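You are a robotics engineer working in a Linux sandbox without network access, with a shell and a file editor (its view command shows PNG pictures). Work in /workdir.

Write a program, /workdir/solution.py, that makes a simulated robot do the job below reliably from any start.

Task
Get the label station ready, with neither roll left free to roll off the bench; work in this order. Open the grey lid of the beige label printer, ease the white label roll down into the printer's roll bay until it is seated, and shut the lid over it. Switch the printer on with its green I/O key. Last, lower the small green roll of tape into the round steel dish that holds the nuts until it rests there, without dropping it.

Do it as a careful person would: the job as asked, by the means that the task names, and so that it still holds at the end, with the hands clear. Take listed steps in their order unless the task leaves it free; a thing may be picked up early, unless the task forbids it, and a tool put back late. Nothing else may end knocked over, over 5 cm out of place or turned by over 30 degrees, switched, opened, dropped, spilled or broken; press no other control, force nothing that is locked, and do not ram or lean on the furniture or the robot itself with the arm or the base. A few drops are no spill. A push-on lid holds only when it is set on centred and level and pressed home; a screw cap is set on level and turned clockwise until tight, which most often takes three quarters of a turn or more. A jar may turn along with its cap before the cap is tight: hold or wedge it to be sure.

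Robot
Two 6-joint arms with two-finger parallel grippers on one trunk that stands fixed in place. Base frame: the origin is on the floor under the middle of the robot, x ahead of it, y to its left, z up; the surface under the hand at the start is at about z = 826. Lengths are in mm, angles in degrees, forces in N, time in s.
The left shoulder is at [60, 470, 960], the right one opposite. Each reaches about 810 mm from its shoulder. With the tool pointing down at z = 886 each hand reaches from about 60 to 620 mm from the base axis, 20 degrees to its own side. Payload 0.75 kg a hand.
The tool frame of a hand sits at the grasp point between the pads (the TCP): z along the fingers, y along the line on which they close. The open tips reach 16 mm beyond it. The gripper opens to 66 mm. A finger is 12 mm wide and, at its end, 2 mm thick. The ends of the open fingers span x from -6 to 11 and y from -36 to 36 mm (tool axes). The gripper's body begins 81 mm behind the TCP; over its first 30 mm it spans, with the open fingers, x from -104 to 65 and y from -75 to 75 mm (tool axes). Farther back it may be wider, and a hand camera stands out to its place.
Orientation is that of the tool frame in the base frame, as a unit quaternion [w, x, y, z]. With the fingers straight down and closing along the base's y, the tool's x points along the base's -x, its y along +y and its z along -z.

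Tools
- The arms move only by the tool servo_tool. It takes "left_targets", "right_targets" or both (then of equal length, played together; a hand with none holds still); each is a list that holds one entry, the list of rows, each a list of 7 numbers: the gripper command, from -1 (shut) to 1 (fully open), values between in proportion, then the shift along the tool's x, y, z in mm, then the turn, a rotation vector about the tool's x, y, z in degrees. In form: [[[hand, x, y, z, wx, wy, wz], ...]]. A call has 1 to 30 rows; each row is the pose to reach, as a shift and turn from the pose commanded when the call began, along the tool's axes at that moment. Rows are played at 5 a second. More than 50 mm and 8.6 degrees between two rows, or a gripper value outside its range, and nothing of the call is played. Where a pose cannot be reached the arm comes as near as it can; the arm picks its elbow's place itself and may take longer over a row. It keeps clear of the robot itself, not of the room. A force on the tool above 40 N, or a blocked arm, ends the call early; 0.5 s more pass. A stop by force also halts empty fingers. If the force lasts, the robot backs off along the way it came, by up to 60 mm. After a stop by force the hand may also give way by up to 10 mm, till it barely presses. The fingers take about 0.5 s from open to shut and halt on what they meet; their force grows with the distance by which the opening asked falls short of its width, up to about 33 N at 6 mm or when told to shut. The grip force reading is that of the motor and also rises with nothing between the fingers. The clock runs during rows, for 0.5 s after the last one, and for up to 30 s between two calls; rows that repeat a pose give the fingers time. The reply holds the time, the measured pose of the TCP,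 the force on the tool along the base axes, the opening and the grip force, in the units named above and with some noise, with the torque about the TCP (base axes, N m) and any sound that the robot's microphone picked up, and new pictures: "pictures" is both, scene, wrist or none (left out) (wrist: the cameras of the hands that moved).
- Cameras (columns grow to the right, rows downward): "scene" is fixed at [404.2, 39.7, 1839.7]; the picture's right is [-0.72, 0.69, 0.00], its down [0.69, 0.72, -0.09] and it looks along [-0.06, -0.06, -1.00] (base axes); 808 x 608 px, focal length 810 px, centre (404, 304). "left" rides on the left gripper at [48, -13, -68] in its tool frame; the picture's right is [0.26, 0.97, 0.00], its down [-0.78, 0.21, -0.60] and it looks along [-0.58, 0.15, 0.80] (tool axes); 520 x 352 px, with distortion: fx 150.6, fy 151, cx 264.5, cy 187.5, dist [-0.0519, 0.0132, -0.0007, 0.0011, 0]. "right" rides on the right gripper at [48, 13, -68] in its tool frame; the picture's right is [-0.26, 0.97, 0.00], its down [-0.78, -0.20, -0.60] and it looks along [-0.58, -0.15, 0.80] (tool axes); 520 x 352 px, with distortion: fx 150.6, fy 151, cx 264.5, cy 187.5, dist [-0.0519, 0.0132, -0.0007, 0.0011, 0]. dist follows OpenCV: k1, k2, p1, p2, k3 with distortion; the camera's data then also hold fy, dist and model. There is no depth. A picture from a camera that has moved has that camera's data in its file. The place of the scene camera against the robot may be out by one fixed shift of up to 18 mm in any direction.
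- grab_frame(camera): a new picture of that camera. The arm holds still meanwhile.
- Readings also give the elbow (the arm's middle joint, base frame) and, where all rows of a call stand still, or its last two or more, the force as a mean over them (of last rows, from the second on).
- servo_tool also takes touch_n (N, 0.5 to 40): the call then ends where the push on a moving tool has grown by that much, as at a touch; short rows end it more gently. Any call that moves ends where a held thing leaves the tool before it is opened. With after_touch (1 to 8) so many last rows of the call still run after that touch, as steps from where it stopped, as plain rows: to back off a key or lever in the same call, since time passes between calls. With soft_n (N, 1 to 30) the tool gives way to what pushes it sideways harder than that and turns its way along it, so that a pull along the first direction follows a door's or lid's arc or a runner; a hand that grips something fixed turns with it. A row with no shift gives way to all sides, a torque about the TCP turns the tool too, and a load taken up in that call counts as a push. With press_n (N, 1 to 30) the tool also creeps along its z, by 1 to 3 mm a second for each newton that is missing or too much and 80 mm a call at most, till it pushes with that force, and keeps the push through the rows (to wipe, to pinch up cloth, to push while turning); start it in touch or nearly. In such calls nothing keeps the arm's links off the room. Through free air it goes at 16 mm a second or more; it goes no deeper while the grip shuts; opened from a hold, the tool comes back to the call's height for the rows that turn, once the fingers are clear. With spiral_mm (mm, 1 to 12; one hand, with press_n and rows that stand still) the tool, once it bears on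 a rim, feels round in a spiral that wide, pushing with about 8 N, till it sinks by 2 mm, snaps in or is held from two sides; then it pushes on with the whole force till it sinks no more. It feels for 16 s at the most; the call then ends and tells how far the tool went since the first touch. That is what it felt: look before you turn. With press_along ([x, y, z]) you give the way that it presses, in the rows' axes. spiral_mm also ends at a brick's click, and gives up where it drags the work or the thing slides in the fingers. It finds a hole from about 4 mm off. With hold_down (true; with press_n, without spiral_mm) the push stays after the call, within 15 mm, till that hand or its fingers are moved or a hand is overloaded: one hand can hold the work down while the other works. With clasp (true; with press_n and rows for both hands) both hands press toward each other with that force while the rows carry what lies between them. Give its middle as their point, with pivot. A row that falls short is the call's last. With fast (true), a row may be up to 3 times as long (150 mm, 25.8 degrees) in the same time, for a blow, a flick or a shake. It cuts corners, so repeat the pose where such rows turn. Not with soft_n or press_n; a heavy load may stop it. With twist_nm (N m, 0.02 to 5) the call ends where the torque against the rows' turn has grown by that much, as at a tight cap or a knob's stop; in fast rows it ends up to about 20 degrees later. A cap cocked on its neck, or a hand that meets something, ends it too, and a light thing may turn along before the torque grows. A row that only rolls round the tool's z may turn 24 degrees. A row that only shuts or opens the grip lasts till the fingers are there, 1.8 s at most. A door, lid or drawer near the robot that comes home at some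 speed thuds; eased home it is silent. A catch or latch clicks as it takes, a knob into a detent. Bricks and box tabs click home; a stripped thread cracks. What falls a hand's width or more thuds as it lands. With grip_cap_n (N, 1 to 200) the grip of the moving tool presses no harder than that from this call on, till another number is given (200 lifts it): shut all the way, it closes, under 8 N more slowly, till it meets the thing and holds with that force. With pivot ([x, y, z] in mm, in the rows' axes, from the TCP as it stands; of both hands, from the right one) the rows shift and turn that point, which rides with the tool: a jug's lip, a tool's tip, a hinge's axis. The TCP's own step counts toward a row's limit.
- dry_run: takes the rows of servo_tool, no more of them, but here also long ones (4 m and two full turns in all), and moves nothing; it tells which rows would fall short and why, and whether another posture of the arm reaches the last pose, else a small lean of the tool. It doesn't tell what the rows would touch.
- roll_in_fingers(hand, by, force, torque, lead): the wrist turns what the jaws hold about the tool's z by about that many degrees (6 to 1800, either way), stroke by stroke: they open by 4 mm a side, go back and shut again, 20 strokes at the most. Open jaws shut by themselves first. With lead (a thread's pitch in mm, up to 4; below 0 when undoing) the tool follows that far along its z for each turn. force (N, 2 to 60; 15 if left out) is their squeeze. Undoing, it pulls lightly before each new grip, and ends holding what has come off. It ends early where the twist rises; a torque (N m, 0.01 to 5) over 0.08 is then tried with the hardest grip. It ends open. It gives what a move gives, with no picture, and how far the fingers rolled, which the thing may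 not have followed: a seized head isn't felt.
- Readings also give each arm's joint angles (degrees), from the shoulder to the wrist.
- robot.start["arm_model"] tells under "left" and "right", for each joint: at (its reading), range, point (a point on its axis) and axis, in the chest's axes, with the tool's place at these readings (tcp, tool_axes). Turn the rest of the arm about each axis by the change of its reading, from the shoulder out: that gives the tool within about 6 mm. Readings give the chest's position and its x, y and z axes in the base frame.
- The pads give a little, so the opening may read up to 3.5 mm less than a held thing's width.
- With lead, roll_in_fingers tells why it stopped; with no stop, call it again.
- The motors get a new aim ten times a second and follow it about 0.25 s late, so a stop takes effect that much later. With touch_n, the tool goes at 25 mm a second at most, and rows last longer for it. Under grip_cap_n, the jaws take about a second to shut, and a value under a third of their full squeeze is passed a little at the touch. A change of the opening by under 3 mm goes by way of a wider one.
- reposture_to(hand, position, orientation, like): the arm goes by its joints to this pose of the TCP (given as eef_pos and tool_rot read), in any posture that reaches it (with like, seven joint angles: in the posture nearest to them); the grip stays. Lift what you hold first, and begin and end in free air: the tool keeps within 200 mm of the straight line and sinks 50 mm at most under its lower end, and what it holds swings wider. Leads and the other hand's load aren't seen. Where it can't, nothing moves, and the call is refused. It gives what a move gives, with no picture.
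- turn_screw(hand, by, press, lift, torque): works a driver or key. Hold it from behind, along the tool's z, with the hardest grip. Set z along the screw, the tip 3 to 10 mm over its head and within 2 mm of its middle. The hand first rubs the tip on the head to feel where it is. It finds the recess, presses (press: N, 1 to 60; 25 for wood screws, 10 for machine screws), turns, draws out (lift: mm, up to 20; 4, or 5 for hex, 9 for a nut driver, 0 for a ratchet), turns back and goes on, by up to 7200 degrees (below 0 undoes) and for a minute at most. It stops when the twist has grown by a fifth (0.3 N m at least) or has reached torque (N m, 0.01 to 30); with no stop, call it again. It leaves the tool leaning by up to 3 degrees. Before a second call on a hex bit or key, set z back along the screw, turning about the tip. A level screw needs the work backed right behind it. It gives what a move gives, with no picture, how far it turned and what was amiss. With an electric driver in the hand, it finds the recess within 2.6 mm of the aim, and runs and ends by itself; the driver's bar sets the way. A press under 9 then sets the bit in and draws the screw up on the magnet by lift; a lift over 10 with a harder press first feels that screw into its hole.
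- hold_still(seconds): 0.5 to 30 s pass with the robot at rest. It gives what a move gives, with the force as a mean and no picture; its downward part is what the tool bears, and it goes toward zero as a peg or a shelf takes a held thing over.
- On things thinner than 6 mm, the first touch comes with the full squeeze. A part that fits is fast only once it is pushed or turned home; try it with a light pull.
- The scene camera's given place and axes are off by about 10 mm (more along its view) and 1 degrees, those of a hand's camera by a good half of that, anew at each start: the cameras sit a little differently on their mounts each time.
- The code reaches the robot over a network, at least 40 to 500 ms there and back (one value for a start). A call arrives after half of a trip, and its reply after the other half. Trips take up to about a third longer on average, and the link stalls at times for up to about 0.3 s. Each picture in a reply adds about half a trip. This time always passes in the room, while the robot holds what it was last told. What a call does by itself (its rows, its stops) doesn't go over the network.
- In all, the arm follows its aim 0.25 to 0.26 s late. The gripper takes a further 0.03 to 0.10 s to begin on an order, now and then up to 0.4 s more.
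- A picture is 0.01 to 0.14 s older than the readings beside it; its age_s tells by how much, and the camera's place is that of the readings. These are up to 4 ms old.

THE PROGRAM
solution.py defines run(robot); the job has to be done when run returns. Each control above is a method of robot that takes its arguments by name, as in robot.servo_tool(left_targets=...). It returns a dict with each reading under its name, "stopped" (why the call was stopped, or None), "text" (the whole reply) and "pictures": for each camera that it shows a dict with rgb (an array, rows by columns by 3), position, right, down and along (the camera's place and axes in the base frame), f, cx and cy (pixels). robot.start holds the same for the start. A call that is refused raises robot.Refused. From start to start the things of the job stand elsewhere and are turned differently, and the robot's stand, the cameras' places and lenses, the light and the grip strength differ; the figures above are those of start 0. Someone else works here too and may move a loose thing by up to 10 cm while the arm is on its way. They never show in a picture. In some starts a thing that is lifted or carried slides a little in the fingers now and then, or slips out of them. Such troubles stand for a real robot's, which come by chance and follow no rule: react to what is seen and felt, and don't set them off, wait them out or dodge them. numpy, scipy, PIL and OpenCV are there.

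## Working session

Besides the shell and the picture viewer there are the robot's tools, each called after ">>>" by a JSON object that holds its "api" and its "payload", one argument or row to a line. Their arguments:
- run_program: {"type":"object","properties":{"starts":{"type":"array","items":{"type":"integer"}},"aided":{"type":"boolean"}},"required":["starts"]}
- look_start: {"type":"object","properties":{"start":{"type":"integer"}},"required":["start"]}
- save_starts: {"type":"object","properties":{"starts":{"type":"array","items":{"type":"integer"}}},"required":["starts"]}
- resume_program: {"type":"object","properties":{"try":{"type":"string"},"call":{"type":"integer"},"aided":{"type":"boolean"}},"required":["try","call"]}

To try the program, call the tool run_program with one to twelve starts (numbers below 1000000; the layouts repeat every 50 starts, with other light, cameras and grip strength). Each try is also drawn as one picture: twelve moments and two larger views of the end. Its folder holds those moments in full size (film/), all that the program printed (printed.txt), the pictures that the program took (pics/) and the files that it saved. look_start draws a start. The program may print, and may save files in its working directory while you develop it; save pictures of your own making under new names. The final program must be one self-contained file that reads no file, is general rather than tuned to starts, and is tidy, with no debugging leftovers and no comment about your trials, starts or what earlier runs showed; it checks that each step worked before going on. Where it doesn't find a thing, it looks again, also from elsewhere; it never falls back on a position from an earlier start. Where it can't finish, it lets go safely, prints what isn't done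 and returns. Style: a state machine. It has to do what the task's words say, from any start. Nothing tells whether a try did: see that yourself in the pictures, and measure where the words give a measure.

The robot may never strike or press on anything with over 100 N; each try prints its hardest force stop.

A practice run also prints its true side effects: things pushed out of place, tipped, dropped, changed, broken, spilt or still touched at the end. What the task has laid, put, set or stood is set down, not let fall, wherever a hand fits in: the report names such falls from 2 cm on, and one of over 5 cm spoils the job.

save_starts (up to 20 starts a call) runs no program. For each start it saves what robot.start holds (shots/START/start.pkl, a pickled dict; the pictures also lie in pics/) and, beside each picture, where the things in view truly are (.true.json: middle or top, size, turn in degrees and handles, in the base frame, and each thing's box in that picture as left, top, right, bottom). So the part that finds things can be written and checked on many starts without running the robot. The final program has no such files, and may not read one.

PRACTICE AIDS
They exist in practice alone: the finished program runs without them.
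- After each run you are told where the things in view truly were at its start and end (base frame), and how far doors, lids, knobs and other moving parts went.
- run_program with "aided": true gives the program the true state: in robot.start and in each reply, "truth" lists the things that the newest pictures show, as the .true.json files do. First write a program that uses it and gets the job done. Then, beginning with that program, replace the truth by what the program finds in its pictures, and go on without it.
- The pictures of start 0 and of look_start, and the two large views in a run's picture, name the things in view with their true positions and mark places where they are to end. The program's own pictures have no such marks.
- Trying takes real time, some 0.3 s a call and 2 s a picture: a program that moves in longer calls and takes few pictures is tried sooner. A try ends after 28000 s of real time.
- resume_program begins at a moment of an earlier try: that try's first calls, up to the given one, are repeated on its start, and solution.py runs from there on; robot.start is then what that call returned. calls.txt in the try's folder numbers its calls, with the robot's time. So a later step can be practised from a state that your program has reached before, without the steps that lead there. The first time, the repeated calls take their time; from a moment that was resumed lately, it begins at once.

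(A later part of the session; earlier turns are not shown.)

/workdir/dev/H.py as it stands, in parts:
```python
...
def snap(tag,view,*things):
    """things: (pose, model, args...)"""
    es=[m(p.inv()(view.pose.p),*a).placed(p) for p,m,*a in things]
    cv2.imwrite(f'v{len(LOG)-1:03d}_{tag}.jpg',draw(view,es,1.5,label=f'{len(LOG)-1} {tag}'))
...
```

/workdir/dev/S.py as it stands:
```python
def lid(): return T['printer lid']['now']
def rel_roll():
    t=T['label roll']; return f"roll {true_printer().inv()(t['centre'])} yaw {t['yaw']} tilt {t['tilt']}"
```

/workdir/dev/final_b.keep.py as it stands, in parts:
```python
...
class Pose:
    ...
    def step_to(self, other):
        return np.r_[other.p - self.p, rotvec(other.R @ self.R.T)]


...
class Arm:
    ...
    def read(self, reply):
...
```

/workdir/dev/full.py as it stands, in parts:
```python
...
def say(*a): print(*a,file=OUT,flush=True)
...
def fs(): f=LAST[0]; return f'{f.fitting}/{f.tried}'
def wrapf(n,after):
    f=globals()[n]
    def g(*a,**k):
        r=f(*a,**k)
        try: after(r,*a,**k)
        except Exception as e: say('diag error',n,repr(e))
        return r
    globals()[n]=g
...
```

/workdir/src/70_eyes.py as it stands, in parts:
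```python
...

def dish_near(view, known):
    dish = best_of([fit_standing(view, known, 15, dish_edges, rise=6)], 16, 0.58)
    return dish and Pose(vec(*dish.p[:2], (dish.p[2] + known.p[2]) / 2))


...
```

View /workdir/dev/c.jpg

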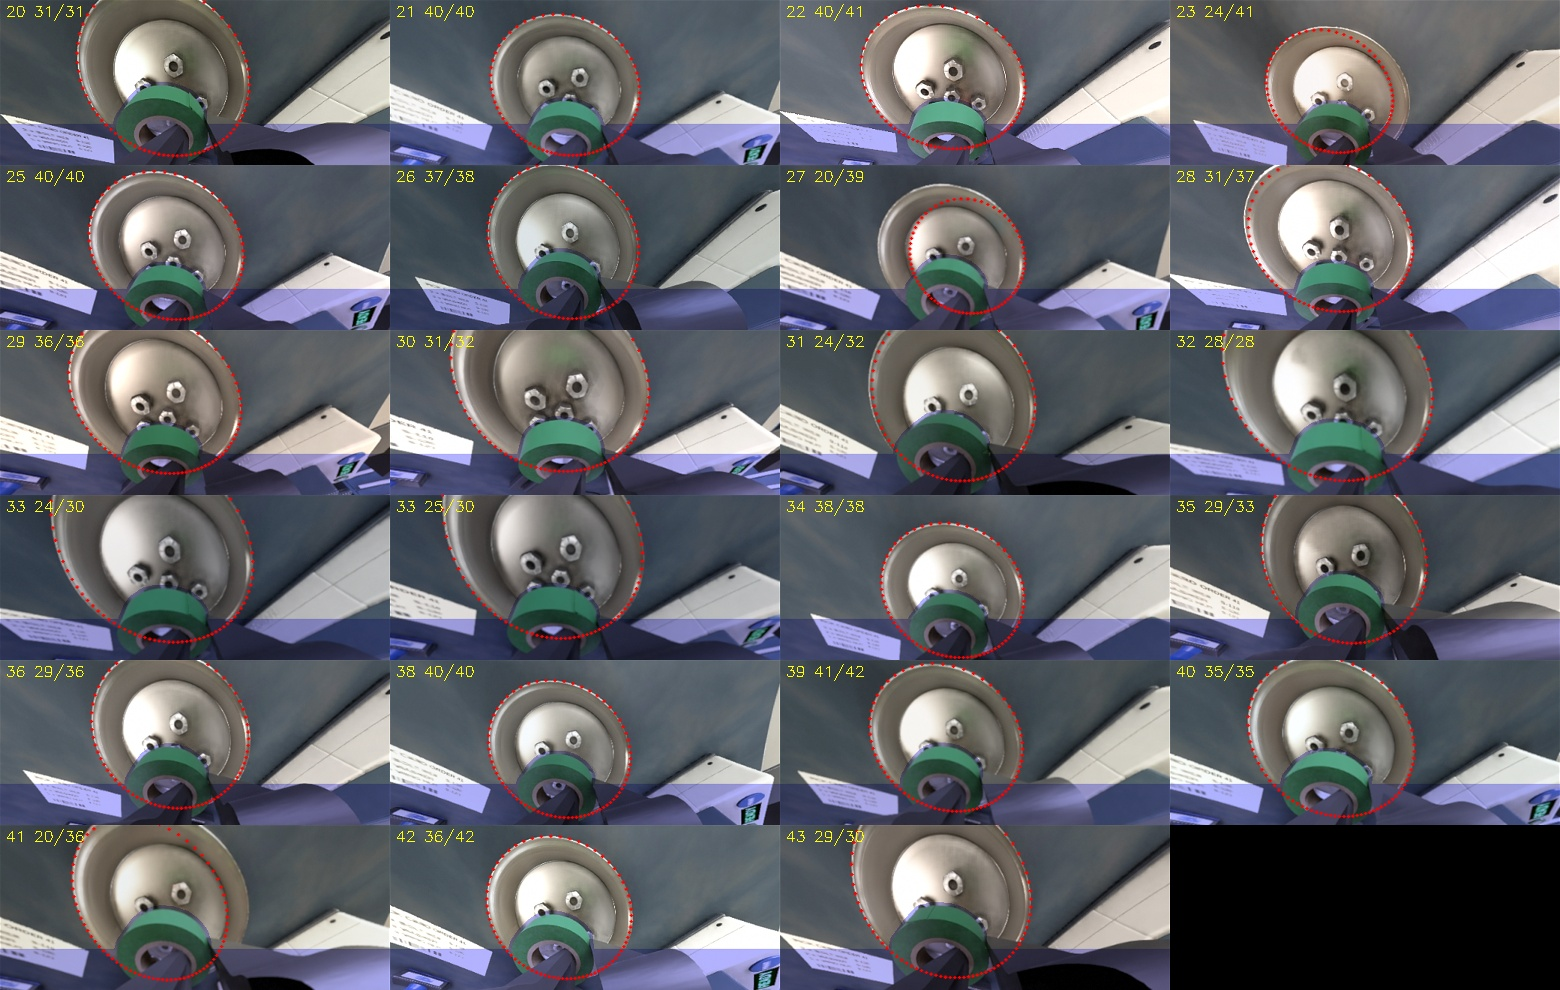

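```bash
cd /workdir && python dev/lint.py; cmp solution.py dev/final_b.py && echo same_as_final_b; cat dev/mk.sh; cat dev/full.py; cat src/40_arm.py
```

```text
unused top ['run'] twice []
unused methods []
unused attrs set()
dish_edges unused {'_eye'} shadows 
undefined set()
blank runs []
same_as_final_b
#!/bin/sh
cd /workdir; cat src/[0-8]*.py dev/H.py dev/S.py "$@" > solution.py; python3 -c "import solution"
# full run with diagnostics (truth only for logging)
OUT=open('diag.txt','w')
def say(*a): print(*a,file=OUT,flush=True)
_print=print
def print(*a,**k):
    if 'file' in k: return _print(*a,**k)
    _print(*a,file=OUT,flush=True)
    if not str(a[0]).startswith('   ['): _print(str(a[0])[:110])
def tr(name):
    t=T.get(name); return None if t is None else np.array(t['centre'])
def status():
    if not T: return ''
    o=f"lid {lid()}"
    if 'label roll' in T: o+=' '+rel_roll()
    if 'insulating tape' in T: t=T['insulating tape']; o+=f" tape {t['centre']} {t['tilt']}"
    return o
SEQ=[]
def wrap_state(n):
    f=getattr(Job,n)
    def g(self):
        say(f'== {n} [{len(LOG)-1}] t{self.robot.t:.0f}',status()); SEQ.append(n); return f(self)
    g.__name__=n; setattr(Job,n,g)
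for n in 'find_station review open_lid shut_lid fetch_roll shove_roll lay_roll seat_roll check_bay press_roll switch_on fetch_tape set_tape recover put_back give_up'.split(): wrap_state(n)
_best_of=best_of; LAST=[None]
def best_of(fits,p,sh):
    f=max(fits,key=lambda x:x.fitting/max(x.tried,p)); LAST[0]=f; return _best_of(fits,p,sh)
def fs(): f=LAST[0]; return f'{f.fitting}/{f.tried}'
def wrapf(n,after):
    f=globals()[n]
    def g(*a,**k):
        r=f(*a,**k)
        try: after(r,*a,**k)
        except Exception as e: say('diag error',n,repr(e))
        return r
    globals()[n]=g
def rerr(p): return '' if p is None or 'label roll' not in T else roll_err(p)
def terr(p): return '' if p is None or 'insulating tape' not in T else p.p-tr('insulating tape')
wrapf('roll_near',lambda r,v,k:(say('  roll_near',fs(),r and k.step_to(r),'err',rerr(r)),snap('roll',v,(LAST[0].pose,roll_edges))))
wrapf('tape_near',lambda r,v,k:(say('  tape_near',fs(),r and k.step_to(r),'err',terr(r)),snap('tape',v,(LAST[0].pose,tape_edges))))
wrapf('held_near',lambda r,a,v,h,m,*x:(say('  held',fs(),'change',h.step_to(r),'err',rerr(a.pose@r) if m is roll_edges else terr(a.pose@r),'gap',a.gap),snap('held',v,(a.pose@r,m))))
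wrapf('find_roll',lambda r,v,p:say('  find_roll',fs(),r and r.p,rerr(r)))
wrapf('find_tape',lambda r,v:say('  find_tape',fs(),r and r.p,terr(r)))
wrapf('find_dish',lambda r,v:say('  find_dish',fs(),r and r.p))
wrapf('lid_near',lambda r,v,p,e:say('  lid near',r,'expected',e,'true',lid() if T else ''))
wrapf('lid_from_above',lambda r,v,p,e:say('  lid above',r,'known',e,'true',lid() if T else ''))
wrapf('printer_near',lambda r,v,k,l:say('  printer_near',r and k.step_to(r),"err",r and true_printer().step_to(r) if T else ""))
wrapf('find_roll_in_bay',lambda r,v,p:(say('  in bay',fs(),r and r.p,r and r.R[:,0]*57.3,status()),[snap(f'bay{i}',x,(LAST[0].pose,roll_edges)) for i,x in enumerate(v)]))
wrapf('display_lit',lambda r,v,p:say('  lit',r,int(np.sum(((c:=patch(v,p@Pose([-1.5,0,-.7]),(5,20)))[:,1]>70)&(greenness(c)>15)))))
wrapf('tape_in_dish',lambda r,v,d:say('  tape in dish',r))
wrapf('plan_pinch',lambda r,w,a,p:p is w.roll and say('  pinch',r[1][0].name,'az',round(heading(r[1][1].R[:,0])),'dip',r[1][2],r[0]))
wrapf('plan_shove',lambda r,w,a:say('  shove',r[1][0].name,r[1][1][:,2],r[1][2:],r[0]))
_work=Arm.work
def work(self,path,pace):
    _work(self,path,pace); say(f'  work [{len(LOG)-1}] miss',path[-1][0].step_to(self.pose),'gap',self.gap,status())
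Arm.work=work
def run(robot):
    robot=Spy(robot); t=time.process_time()
    try: Job(robot).run()
    finally:
        say('END',status()); save(); _print(' '.join(s for s in SEQ if s!='review'),f'cpu {time.process_time()-t:.0f}')


# ---------------------------------------------------------------- the arms

SHOULDER = vec(60, 470, 960)
UPPER_ARM, FOREARM, WRIST_TO_TCP, ELBOW_OFFSET = 305.9, 300.0, 199.7, 11.3
JOINT_LOW, JOINT_HIGH = vec(-175, -104, 2, -175, -105, -175), vec(175, 70, 178, 175, 126, 175)
OFFSET_SPREAD = vec(0.7, 0.4, 0.4, 2.5, 2.5, 2.5)
# A joint gives way to the arm's weight, and friction, which grows with that, keeps it short of its command.
GIVE = vec(0, 0.072, 0.032, 0.21, 0.11, 0)
SAG, FRICTION = vec(0, 0.12, 0.11, 0, 0, 0), vec(0.19, 0.52, 0.42, 0.16, 0.31, 0.21)
FRICTION_GAIN, PLAY_LIMIT = vec(0, 0.52, 0.2, 0.28, 0, 0), vec(0.15, 0.35, 0.35)
# With the elbow straighter than this, the joints' friction alone reads as a force near the arm's limit.
STRETCHED = 47.0
WIDE, SHUT = 66.0, 0.0
HOME = vec(250, 520, 1150)
NO_LOAD = np.zeros((0, 4))


class Trouble(Exception):
    """A step did not go as planned."""


def pointing(azimuth, dip, roll=0.0):
    """Axes of a tool that points this way, dipped below the level; at roll 0 its camera is underneath."""
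    return rot_z(azimuth) @ rot_y(dip - 90) @ np.diag([-1.0, 1.0, -1.0]) @ rot_z(roll)


def tool_at(point, axes, spot=vec(TIP_X, 0, TIP_Z)):
    """The tool pose that brings a spot of the tool (the finger tips, unless told) to this point."""
    return Pose(point - axes @ spot, axes)


def between(start, end, mm, degrees):
    """Evenly spaced poses after start, up to end."""
    step = start.step_to(end)
    count = int(np.ceil(max(np.linalg.norm(step[:3]) / mm, np.linalg.norm(step[3:]) / degrees, 1e-3)))
    return [start.nudged(step * (k + 1) / count) for k in range(count)]


class Arm:
    """One arm: its kinematics, its moves, and its camera. pose and joints are the true ones, that is
    the readings with the joints' zero offsets added; command is in the terms of the readings."""

    def __init__(self, robot, name):
        self.robot, self.name = robot, name
        self.side = 1 if name == "right" else -1
        self.shoulder = SHOULDER * vec(1, -self.side, 1)
        self.offsets, self.rising, self.extra_play = np.zeros(6), np.ones(6, bool), np.zeros((2, 6))
        self.clicks, self.heavy = 0, False
        self.read(robot.start)
        self.command, self.opening, self.load = self.read_pose, WIDE, NO_LOAD
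        self.home = self.postures(Pose(HOME * vec(1, -self.side, 1), pointing(0, 90)))[0]
        self.camera = self.given_camera = self.read_pose.inv() @ View(robot.start["pictures"][name]).pose

    def read(self, reply):
        self.reply = reply
        self.clicks += "click" in reply["text"]
        w, x, y, z = reply[self.name + "_tool_rot"]
        self.read_pose = Pose(reply[self.name + "_eef_pos"], Rotation.from_quat([x, y, z, w]).as_matrix())
        self.gap = reply[self.name + "_finger_gap"]
        angles = np.delete(reply[self.name + "_joint angles"], 2)
        self.readings = self.solve(self.read_pose, angles) if abs(angles[4]) > 10 else angles

    @property
    def joints(self):
        return self.readings + self.offsets

    @property
    def pose(self):
        return self.pose_at(self.readings)

    @property
    def holding(self):
        return len(self.load) > 0 and self.gap > 6

    @property
    def burden(self):
        return self.holding and self.heavy

    def pose_at(self, readings):
        return self.links(readings + self.offsets)[2]

    def links(self, joints):
        """The elbow, the wrist and the tool pose at these joint angles."""
        q = joints * vec(self.side, 1, 1, self.side, 1, self.side)
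        forearm = rot_z(q[0]) @ rot_y(q[1] + q[2])
        elbow = self.shoulder + rot_z(q[0]) @ rot_y(q[1] + ELBOW_OFFSET) @ UP * UPPER_ARM
        wrist = elbow + FOREARM * forearm[:, 2]
        axes = forearm @ rot_z(q[3]) @ rot_y(q[4]) @ rot_z(q[5])
        return elbow, wrist, Pose(wrist + WRIST_TO_TCP * axes[:, 2], axes)

    def postures(self, pose):
        """The two sets of joint angles for a pose, one for each way that the wrist can bend."""
        wrist = pose.p - WRIST_TO_TCP * pose.R[:, 2] - self.shoulder
        bend = np.arccos(np.clip((wrist @ wrist - UPPER_ARM ** 2 - FOREARM ** 2) / (2 * UPPER_ARM * FOREARM), -1, 1))
        lean = np.degrees(np.arctan2(np.hypot(*wrist[:2]), wrist[2])
                          - np.arctan2(FOREARM * np.sin(bend), UPPER_ARM + FOREARM * np.cos(bend)))
        bend = np.degrees(bend)
        hand = (rot_z(heading(wrist)) @ rot_y(lean + bend)).T @ pose.R
        q = vec(heading(wrist), lean - ELBOW_OFFSET, bend + ELBOW_OFFSET, heading(hand[:, 2]),
                np.degrees(np.arccos(np.clip(hand[2, 2], -1, 1))), 0)
        q[5] = heading((rot_z(q[3]) @ rot_y(q[4])).T @ hand[:, 0])
        q *= vec(self.side, 1, 1, self.side, 1, self.side)
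        return q, wrap(q * vec(1, 1, 1, 1, -1, 1) + vec(0, 0, 0, 180, 0, 180))

    def solve(self, pose, like):
        """The joint angles for a pose that lie nearest to these."""
        return like + min((wrap(q - like) for q in self.postures(pose)), key=lambda step: np.abs(step).sum())

    @staticmethod
    def leeway(joints):
        """Degrees to the nearest joint limit, or to a stretched elbow."""
        return min(np.min(joints - JOINT_LOW), np.min(JOINT_HIGH - joints), joints[2] - ELBOW_OFFSET - 15)

    def clearance(self, joints, gap, shapes, load=NO_LOAD):
        """The least distance from the forearm, the hand and the spheres of a load to these shapes."""
        elbow, wrist, pose = self.links(joints)
        spheres = np.vstack([hand_spheres(self.side, gap), load])
        centres = np.vstack([pose(spheres[:, :3]), np.linspace(wrist, elbow, 6)])
        radii = np.r_[spheres[:, 3], np.full(6, 48)]
        return min(np.min(shape.distance(centres) - radii) for shape in shapes)

    def margin(self, path, joints, shapes):
        """How far a path of (pose, gap), begun at these joints, stays from the joints' limits, from a
        straight wrist or elbow (in degrees) and from the shapes (mm), whichever is least."""
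        least = np.inf
        for pose, gap in path:
            joints = self.solve(pose, joints)
            least = min(least, 2 * self.leeway(joints), abs(joints[4]) - 8, 0.7 * (joints[2] - STRETCHED))
            if least < 0:
                break
            least = min(least, self.clearance(joints, gap, shapes))
        return least

    def rate(self, path, shapes):
        """The wider margin of the two ways to begin a path, and the joints for that beginning."""
        rated = [(self.margin(path, joints, shapes), joints) for joints in self.postures(path[0][0])]
        return max(rated, key=lambda r: min(r[0], 15) - 0.01 * np.abs(r[1] - self.joints).sum())

    def moved_to(self, joints, point):
        """These joint angles with the wrist's kept and the others changed so that the TCP is at this point."""
        joints = joints.copy()
        for _ in range(12):
            joints[:3] += 0.7 * (self.postures(Pose(point, self.links(joints)[2].R))[0] - joints)[:3]
        return joints

    def route(self, goal, shapes):
        """Joint angles to pass through on a clear way to the goal. A load is carried straight and low."""
        ends = [self.joints, goal]
        room = [self.clearance(q, self.gap, shapes, self.load) for q in ends]

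        def clear(a, b):
            for q in np.linspace(a, b, int(np.abs(b - a).max() / 3) + 2):
                needed = min([22] + [r - 4 + np.abs(q - end).max() / 2 for r, end in zip(room, ends)])
                if self.leeway(q) < 0 or self.clearance(q, self.gap, shapes, self.load) < needed:
                    return False
            return True

        places = np.array([self.links(q)[2].p for q in ends])
        count = int(np.abs(goal - self.joints).max() / 55) + 2
        level_routes = [[self.moved_to(q, vec(x, y, places[:, 2].max() + rise))
                         for q, (x, y, _) in zip(np.linspace(*ends, count), np.linspace(*places, count))]
                        for rise in (0, 25, 55, 100, 160)]
        routes = level_routes + [[]] if len(self.load) else [[]] + level_routes
        detours = np.random.default_rng(0).normal(size=(400, 2, 6)) * np.linspace(5, 30, 400)[:, None, None]
        routes += [list(ends + detour) for detour in detours]
        for route in routes:
            if all(clear(a, b) for a, b in zip([self.joints] + route, route + [goal])):
                return [q for q in route if min(np.abs(q - end).max() for end in ends) > 1] + [goal]
        raise Trouble(f"the {self.name} arm has no clear way")

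    def play(self, joints):
        """How far each joint will rest from its command."""
        def height(angles):
            elbow, wrist, tool = self.links(angles)
            return elbow[2] + 1.1 * wrist[2] + 0.55 * (1 + self.burden) * tool.p[2]

        sag = GIVE * (height(joints) - np.array([height(joints + step) for step in np.eye(6)]))
        friction = FRICTION + FRICTION_GAIN * np.abs(sag)
        return SAG + sag + np.where(self.rising, self.extra_play[1] - friction, self.extra_play[0] + friction)

    def aim(self, joints):
        """The joint angles to command so that the arm truly gets to these."""
        return joints - self.offsets - self.play(joints)

    def follow(self, *targets, pace=25.0, free=True, **options):
        """Moves straight through the targets: poses, or pairs of a pose and an opening of the fingers.

        pace is the length of a row. free says that nothing touches the hand, so that the joints' play
        can be learnt from where it ends. Returns why it stopped early, or None."""
        last, joints, turning_point, rows = self.pose, self.joints, self.joints, []
        for target in targets:
            goal, opening = target if isinstance(target, tuple) else (target, self.opening)
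            poses = between(last, goal, pace, min(pace / 2, 6))
            for pose, gap in zip(poses, np.linspace(self.opening, opening, len(poses) + 1)[1:]):
                before, joints = joints, self.solve(pose, joints)
                if self.leeway(joints) < 0:
                    raise Trouble(f"the {self.name} arm cannot reach there")
                back = np.where(self.rising, turning_point - joints, joints - turning_point)
                self.rising = self.rising ^ (back > 0.08)
                turning_point = np.where((back > 0.08) | (back < 0), joints, turning_point)
                if not rows and pace < 10:
                    rows.append((self.links(self.aim(before))[2], self.opening))
                rows.append((self.links(self.aim(joints))[2], gap))
            last, self.opening = goal, opening
        started = self.joints
        stopped = self.play_rows(rows, options)
        if free and not stopped:
            self.learn_play(started)
        return stopped

    def play_rows(self, rows, options):
        steps = []
        for pose, gap in rows:
            steps += [(p, gap) for p in between(steps[-1][0] if steps else self.command, pose, 48, 8.3)]
        for first in range(0, len(steps), 30):
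            chunk, origin = steps[first:first + 30], self.command.inv()
            table = [[gap / WIDE * 2 - 1, *origin(pose.p), *rotvec(origin.R @ pose.R)] for pose, gap in chunk]
            targets = {self.name + "_targets": [np.round(table, 4).tolist()]}
            self.read(self.robot.servo_tool(**targets, **options))
            if self.reply["stopped"]:
                self.command = self.read_pose
                return self.reply["stopped"]
            self.command = chunk[-1][0]
        return None

    def learn_play(self, started):
        surprise = self.readings - self.solve(self.command, self.readings) - self.play(self.joints)
        for joint in np.flatnonzero(np.abs(self.joints - started)[:3] > 0.15):
            extra = self.extra_play[int(self.rising[joint])]
            extra[joint] = np.clip(extra[joint] + 0.5 * surprise[joint], -PLAY_LIMIT[joint], PLAY_LIMIT[joint])

    def go(self, *targets, **options):
        """As follow, where an early stop is a trouble."""
        stopped = self.follow(*targets, **options)
        if stopped:
            raise Trouble(f"the {self.name} arm stopped: {stopped}")

    def work(self, path, pace):
        """Follows a path of (pose, gap) in touch with a thing, and goes on where that slides off a finger."""
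        for _ in range(4):
            stopped = self.follow(*path, pace=pace, free=False)
            if not stopped:
                return
            if "left the tool" not in stopped:
                break
            misses = [np.linalg.norm(self.pose.step_to(pose)) + abs(gap - self.gap) for pose, gap in path]
            path = path[int(np.argmin(misses)):]
        raise Trouble(f"the {self.name} arm stopped: {stopped}")

    def settle(self, pose, within=1.5):
        """Goes to a pose and corrects until it is there."""
        for _ in range(3):
            miss = self.pose.step_to(pose)
            if np.linalg.norm(miss[:3]) < within and np.linalg.norm(miss[3:]) < 1:
                return
            self.go(pose, pace=np.clip(np.linalg.norm(miss[:3]) / 2, 6, 20))

    def grip(self, opening, wait=2, **options):
        """Moves the fingers alone."""
        self.opening = opening
        return self.play_rows([(self.command, opening)] * wait, options)

    def swing(self, joints):
        """Goes to these joint angles by turning the joints."""
        self.rising = joints > self.joints
        aim = self.aim(joints)
        pose = self.links(aim)[2]
        x, y, z, w = Rotation.from_matrix(pose.R).as_quat().tolist()
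        try:
            self.read(self.robot.reposture_to(hand=self.name, position=pose.p.tolist(), orientation=[w, x, y, z],
                                              like=np.insert(aim, 2, 0).tolist()))
        except self.robot.Refused as refusal:
            if np.abs(joints - self.joints).max() < 30:
                raise Trouble(f"the {self.name} arm refused: {refusal}") from refusal
            self.swing((self.joints + joints) / 2)
            return self.swing(joints)
        self.command = self.read_pose if self.reply["stopped"] else pose
        if self.reply["stopped"]:
            raise Trouble(f"the {self.name} arm stopped: {self.reply['stopped']}")

    def travel(self, goal, shapes):
        """Goes round the shapes to these joint angles; gently where it bears a load or reaches far out."""
        for end in self.route(goal, shapes):
            way = np.linspace(self.joints, end, int(np.abs(end - self.joints).max() / 3) + 2)[1:]
            for gentle, part in groupby(way, lambda q: abs(q[4]) > 15 and (self.holding or q[2] < STRETCHED + 28)):
                part = list(part)
                if gentle and self.joints[4] * np.sign(part[0][4]) > 10:
                    self.go(*(self.links(q)[2] for q in part), pace=20)
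                else:
                    self.swing(part[-1])

    def park(self, shapes):
        if np.abs(self.joints - self.home).max() > 8:
            self.travel(self.home, shapes)

    def calibrate(self, pictures):
        """Finds from the fingers in these pictures where the hand's camera truly sits."""
        fingers = find_fingers(pictures, self.given_camera, self.gap)
        if not fingers:
            raise Trouble(f"the {self.name} hand's camera does not make out its fingers")
        self.camera = fingers.inv() @ self.given_camera

    def picture(self):
        return self.robot.grab_frame(camera=self.name)["pictures"][self.name]

    def view(self, picture, readings):
        """A picture of the hand's camera, placed by the joints' readings, with the fingers masked."""
        pose = self.pose_at(readings)
        view = View(picture, pose @ self.camera)
        for hull in finger_hulls(self.gap):
            view.hide(pose(hull), 3)
        return view

    def look(self):
        return self.view(self.picture(), self.readings)


def calibrate_arms(arms, sightings, printer):
    """Finds the joints' zero offsets from sightings of the printer in different postures.

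    A sighting holds the arm, its readings, the printer's pose in the tool frame, and the fit's firmness.
    Returns the printer's pose."""
    spread = np.r_[np.tile(OFFSET_SPREAD, len(arms)), 100, 100, 1, 30]
    noise = np.diag([1, 1, 1, 0.1, 0.1, 0.1])
    weights = [np.linalg.cholesky(np.linalg.inv(np.linalg.inv(s[3] + 1e-3 * np.eye(6)) + noise)).T for s in sightings]

    def placed(x):
        return printer.nudged(np.r_[x[-4:-1], 0, 0, x[-1]])

    def misfits(x):
        offsets = dict(zip(arms, x[:-4].reshape(-1, 6)))
        return [placed(x).step_to(arm.links(readings + offsets[arm])[2] @ seen) for arm, readings, seen, _ in sightings]

    solution = least_squares(lambda x: np.concatenate([w @ m for w, m in zip(weights, misfits(x))] + [x / spread]),
                             np.zeros(len(spread)), loss="soft_l1", f_scale=2).x
    for arm, offsets in zip(arms, solution[:-4].reshape(-1, 6)):
        arm.offsets = offsets
    return placed(solution)
```

```bash
cd /workdir && python - <<'E'
s=open('dev/full.py').read()
if 'dish_near' not in s:
    s=s.replace("wrapf('find_roll',","wrapf('dish_near',lambda r,v,k:(say('  dish_near',fs(),k.p,k.step_to(LAST[0].pose)),snap('dish',v,(LAST[0].pose,dish_edges),(k,dish_edges))))\nwrapf('find_roll',",1)
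    open('dev/full.py','w').write(s)
E
grep -n "def snap" -A14 dev/H.py dev/S.py; dev/mk.sh dev/full.py && echo built
```

```text
dev/H.py:30:def snap(tag,view,*things):
dev/H.py-31-    """things: (pose, model, args...)"""
dev/H.py-32-    es=[m(p.inv()(view.pose.p),*a).placed(p) for p,m,*a in things]
dev/H.py-33-    cv2.imwrite(f'v{len(LOG)-1:03d}_{tag}.jpg',draw(view,es,1.5,label=f'{len(LOG)-1} {tag}'))
dev/H.py-34-def save(): pickle.dump(LOG,open('log.pkl','wb'))
dev/H.py-35-def true_printer():
dev/H.py-36-    t=T['printer lid']; return Pose(np.array(t['pivot'])-HINGE)
dev/H.py-37-def true_roll():
dev/H.py-38-    t=T['label roll']; return Pose(t['centre'],rot_z(t['yaw']))
dev/H.py-39-def roll_err(p):
dev/H.py-40-    t=T['label roll']; a=p.R[:,0]
dev/H.py-41-    return f"{p.p-t['centre']} yaw {(heading(a)-t['yaw']+90)%180-90:.1f} tilt {np.degrees(np.arcsin(-a[2])):.1f}/{t.get('tilt')}"
built
```

>>> {"api": "run_program", "payload": {
  "starts": [33,34,37,42],
  "aided": true
}}

```text
start 33: the program ran to its end; ended at 328 s after 138 calls; force stops 0; side effects: none; picture: runs/035_start33/film.png
truly, at the start (base frame, mm): printer lid middle [457.0, 145.0, 928.0], turned to -0.0 degrees (shut 0.0, open 105.0); label roll middle [303.0, -76.0, 864.0], turned 103.0 degrees; printer's roll bay top [458.0, 145.0, 838.0], turned -90.0 degrees; printer power key middle [355.0, 185.0, 901.0], slid to -0.0 (shut 0.0, open 2.0); insulating tape middle [280.0, -193.0, 835.0], turned -83.0 degrees; parts dish top [490.0, -60.0, 840.0], turned -90.0 degrees; print key middle [355.0, 105.0, 901.0], slid to -0.0 (shut 0.0, open 2.0); scale power key middle [322.0, -510.0, 869.0], slid to -0.0 (shut 0.0, open 2.0); tare key middle [322.0, -550.0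, 869.0], slid to -0.0 (shut 0.0, open 2.0); parts scale middle [425.0, -435.0, 863.0], turned -90.0 degrees; label printer middle [417.0, 145.0, 864.0], turned -90.0 degrees; nut middle [482.0, -30.0, 844.0], turned -21.0 degrees; nut middle [460.0, -72.0, 844.0], turned 25.0 degrees
truly, at the end (base frame, mm): printer lid middle [457.0, 145.0, 928.0], turned to -0.0 degrees (shut 0.0, open 105.0); printer power key middle [355.0, 185.0, 901.0], slid to -0.0 (shut 0.0, open 2.0); insulating tape middle [492.0, -59.0, 857.0], turned -69.0 degrees; parts dish top [490.0, -60.0, 840.0], turned -90.0 degrees; scale power key middle [322.0, -510.0, 869.0], slid to -0.0 (shut 0.0, open 2.0); tare key middle [322.0, -550.0, 869.0], slid to -0.0 (shut 0.0, open 2.0); parts scale middle [425.0, -435.0, 863.0], turned -90.0 degrees
truly, parts that move: printer lid turns from 0 (shut) to 105 (open) degrees: -0 at the start, -0 to 95.7 on the way, -0 at the end; printer power key slides from 0 (shut) to 2 (open) mm: -0 at the start, -0 to 1.5 on the way, -0 at the end; print key slides from 0 (shut) to 2 (open) mm: -0 at the start, -0 to -0 on the way, -0 at the end; scale power key slides from 0 (shut) to 2 (open) mm: -0 at the start, -0 to -0 on the way, -0 at the end; tare key slides from 0 (shut) to 2 (open) mm: -0 at the start, -0 to -0 on the way, -0 at the end; scanner trigger slides from 0 (shut) to 4 (open) mm: -0 at the start, -0 to -0 on the way, -0 at the end; left bench drawer slides from 0 (shut) to 360 (open) mm: 0 at the start, 0 to 0 on the way, 0 at the end
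The label station is ready.
find_station open_lid fetch_roll seat_roll check_bay shut_lid switch_on fetch_tape set_tape cpu 76

start 34: the program ran to its end; ended at 429 s after 198 calls; force stops 0; side effects: none; picture: runs/035_start34/film.png
truly, at the start (base frame, mm): printer lid middle [457.0, 45.0, 928.0], turned to -0.0 degrees (shut 0.0, open 105.0); label roll middle [289.0, -114.0, 864.0], turned 11.0 degrees; printer power key middle [355.0, 85.0, 901.0], slid to -0.0 (shut 0.0, open 2.0); insulating tape middle [290.0, -332.0, 835.0], turned -9.0 degrees; parts dish top [490.0, -160.0, 840.0], turned -90.0 degrees; print key middle [355.0, 5.0, 901.0], slid to -0.0 (shut 0.0, open 2.0); nut middle [460.0, -172.0, 844.0], turned 25.0 degrees; nut middle [488.0, -163.0, 844.0], turned 2.0 degrees; nut middle [482.0, -130.0, 844.0], turned -21.0 degrees; nut middle [494.0, -191.0, 844.0], turned -90.0 degrees; steel parts dish middle [490.0, -160.0, 847.0], turned -90.0 degrees; nut middle [516.0, -176.0, 844.0], turned -67.0 degrees; nut middle [520.0, -149.0, 844.0], turned -44.0 degrees; label printer middle [417.0, 45.0, 864.0], turned -90.0 degrees; barcode scanner middle [638.0, -90.0, 922.0], turned -90.0 degrees
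truly, at the end (base frame, mm): printer lid middle [457.0, 45.0, 928.0], turned to -0.0 degrees (shut 0.0, open 105.0); printer's roll bay top [458.0, 45.0, 838.0], turned -90.0 degrees; printer power key middle [355.0, 85.0, 901.0], slid to -0.0 (shut 0.0, open 2.0); insulating tape middle [492.0, -160.0, 857.0], turned -9.0 degrees; parts dish top [490.0, -160.0, 840.0], turned -90.0 degrees; scale power key middle [322.0, -610.0, 869.0], slid to -0.0 (shut 0.0, open 2.0); tare key middle [322.0, -650.0, 869.0], slid to -0.0 (shut 0.0, open 2.0); parts scale middle [425.0, -535.0, 863.0], turned -90.0 degrees
truly, parts that move: printer lid turns from 0 (shut) to 105 (open) degrees: -0 at the start, -0 to 93.5 on the way, -0 at the end; printer power key slides from 0 (shut) to 2 (open) mm: -0 at the start, -0 to 1.5 on the way, -0 at the end; print key slides from 0 (shut) to 2 (open) mm: -0 at the start, -0 to -0 on the way, -0 at the end; scale power key slides from 0 (shut) to 2 (open) mm: -0 at the start, -0 to -0 on the way, -0 at the end; tare key slides from 0 (shut) to 2 (open) mm: -0 at the start, -0 to -0 on the way, -0 at the end; scanner trigger slides from 0 (shut) to 4 (open) mm: -0 at the start, -0 to -0 on the way, -0 at the end; left bench drawer slides from 0 (shut) to 360 (open) mm: 0 at the start, 0 to 0 on the way, 0 at the end; right bench drawer slides from 0 (shut) to 360 (open) mm: 0 at the start, 0 to 0 on the way, 0 at the end
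A thing is not where it was; looking again.
A thing is not where it was; looking again.
The label station is ready.
find_station open_lid fetch_roll lay_roll fetch_roll fetch_roll fetch_roll lay_roll fetch_roll seat_roll check_bay shut_lid switch_on fetch_tape set_tape cpu 101

start 37: the program ran to its end; ended at 291 s after 138 calls; force stops 0; side effects: none; picture: runs/035_start37/film.png
truly, at the start (base frame, mm): printer lid middle [457.0, 145.0, 928.0], turned to -0.0 degrees (shut 0.0, open 105.0); label roll middle [303.0, -173.0, 864.0], turned 122.0 degrees; printer power key middle [355.0, 185.0, 901.0], slid to -0.0 (shut 0.0, open 2.0); insulating tape middle [474.0, -222.0, 835.0], turned -173.0 degrees; parts dish top [490.0, -60.0, 840.0], turned -90.0 degrees; print key middle [355.0, 105.0, 901.0], slid to -0.0 (shut 0.0, open 2.0); label printer middle [417.0, 145.0, 864.0], turned -90.0 degrees; nut middle [460.0, -72.0, 844.0], turned 25.0 degrees; nut middle [488.0, -63.0, 844.0], turned 2.0 degrees; nut middle [494.0, -91.0, 844.0], turned -90.0 degrees; nut middle [482.0, -30.0, 844.0], turned -21.0 degrees; steel parts dish middle [490.0, -60.0, 847.0], turned -90.0 degrees; nut middle [516.0, -76.0, 844.0], turned -67.0 degrees; nut middle [520.0, -49.0, 844.0], turned -44.0 degrees
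truly, at the end (base frame, mm): printer lid middle [457.0, 145.0, 928.0], turned to -0.0 degrees (shut 0.0, open 105.0); printer power key middle [355.0, 185.0, 901.0], slid to -0.0 (shut 0.0, open 2.0); insulating tape middle [494.0, -61.0, 857.0], turned -154.0 degrees; parts dish top [490.0, -60.0, 840.0], turned -90.0 degrees; scale power key middle [322.0, -510.0, 869.0], slid to -0.0 (shut 0.0, open 2.0); tare key middle [322.0, -550.0, 869.0], slid to -0.0 (shut 0.0, open 2.0); parts scale middle [425.0, -435.0, 863.0], turned -90.0 degrees
truly, parts that move: printer lid turns from 0 (shut) to 105 (open) degrees: -0 at the start, -0 to 93.4 on the way, -0 at the end; printer power key slides from 0 (shut) to 2 (open) mm: -0 at the start, -0 to 1.5 on the way, -0 at the end; print key slides from 0 (shut) to 2 (open) mm: -0 at the start, -0 to -0 on the way, -0 at the end; scale power key slides from 0 (shut) to 2 (open) mm: -0 at the start, -0 to -0 on the way, -0 at the end; tare key slides from 0 (shut) to 2 (open) mm: -0 at the start, -0 to -0 on the way, -0 at the end; scanner trigger slides from 0 (shut) to 4 (open) mm: -0 at the start, -0 to -0 on the way, -0 at the end; left bench drawer slides from 0 (shut) to 360 (open) mm: 0 at the start, 0 to 0 on the way, 0 at the end; come key slides from 0 (shut) to 2 (open) mm: -0 at the start, -0 to -0 on the way, -0 at the end
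The label station is ready.
find_station open_lid fetch_roll seat_roll check_bay shut_lid switch_on fetch_tape set_tape cpu 75

start 42: the program ran to its end; ended at 330 s after 155 calls; force stops 0; side effects: none; picture: runs/035_start42/film.png
truly, at the start (base frame, mm): printer lid middle [407.0, 45.0, 928.0], turned to -0.0 degrees (shut 0.0, open 105.0); label roll middle [289.0, -191.0, 864.0], turned -165.0 degrees; printer's roll bay top [408.0, 45.0, 838.0], turned -90.0 degrees; printer power key middle [305.0, 85.0, 901.0], slid to -0.0 (shut 0.0, open 2.0); insulating tape middle [295.0, -312.0, 835.0], turned 57.0 degrees; parts dish top [440.0, -160.0, 840.0], turned -90.0 degrees; print key middle [305.0, 5.0, 901.0], slid to -0.0 (shut 0.0, open 2.0); nut middle [410.0, -172.0, 844.0], turned 25.0 degrees; nut middle [444.0, -191.0, 844.0], turned -90.0 degrees; nut middle [438.0, -163.0, 844.0], turned 2.0 degrees; nut middle [432.0, -130.0, 844.0], turned -21.0 degrees; steel parts dish middle [440.0, -160.0, 847.0], turned -90.0 degrees; nut middle [466.0, -176.0, 844.0], turned -67.0 degrees; nut middle [470.0, -149.0, 844.0], turned -44.0 degrees; barcode scanner middle [588.0, -90.0, 922.0], turned -90.0 degrees; label printer middle [367.0, 45.0, 864.0], turned -90.0 degrees
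truly, at the end (base frame, mm): printer lid middle [407.0, 45.0, 928.0], turned to -0.0 degrees (shut 0.0, open 105.0); printer's roll bay top [408.0, 45.0, 838.0], turned -90.0 degrees; printer power key middle [305.0, 85.0, 901.0], slid to -0.0 (shut 0.0, open 2.0); insulating tape middle [441.0, -159.0, 857.0], turned 72.0 degrees; parts dish top [440.0, -160.0, 840.0], turned -90.0 degrees; scale power key middle [272.0, -610.0, 869.0], slid to -0.0 (shut 0.0, open 2.0); tare key middle [272.0, -650.0, 869.0], slid to -0.0 (shut 0.0, open 2.0); parts scale middle [375.0, -535.0, 863.0], turned -90.0 degrees
truly, parts that move: printer lid turns from 0 (shut) to 105 (open) degrees: -0 at the start, -0 to 93.2 on the way, -0 at the end; printer power key slides from 0 (shut) to 2 (open) mm: -0 at the start, -0 to 1.5 on the way, -0 at the end; print key slides from 0 (shut) to 2 (open) mm: -0 at the start, -0 to -0 on the way, -0 at the end; scale power key slides from 0 (shut) to 2 (open) mm: -0 at the start, -0 to -0 on the way, -0 at the end; tare key slides from 0 (shut) to 2 (open) mm: -0 at the start, -0 to -0 on the way, -0 at the end; scanner trigger slides from 0 (shut) to 4 (open) mm: -0 at the start, -0 to -0 on the way, -0 at the end; left bench drawer slides from 0 (shut) to 360 (open) mm: 0 at the start, 0 to 0 on the way, 0 at the end
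The label station is ready.
find_station open_lid fetch_roll lay_roll fetch_roll seat_roll check_bay shut_lid switch_on fetch_tape set_tape cpu 90
```

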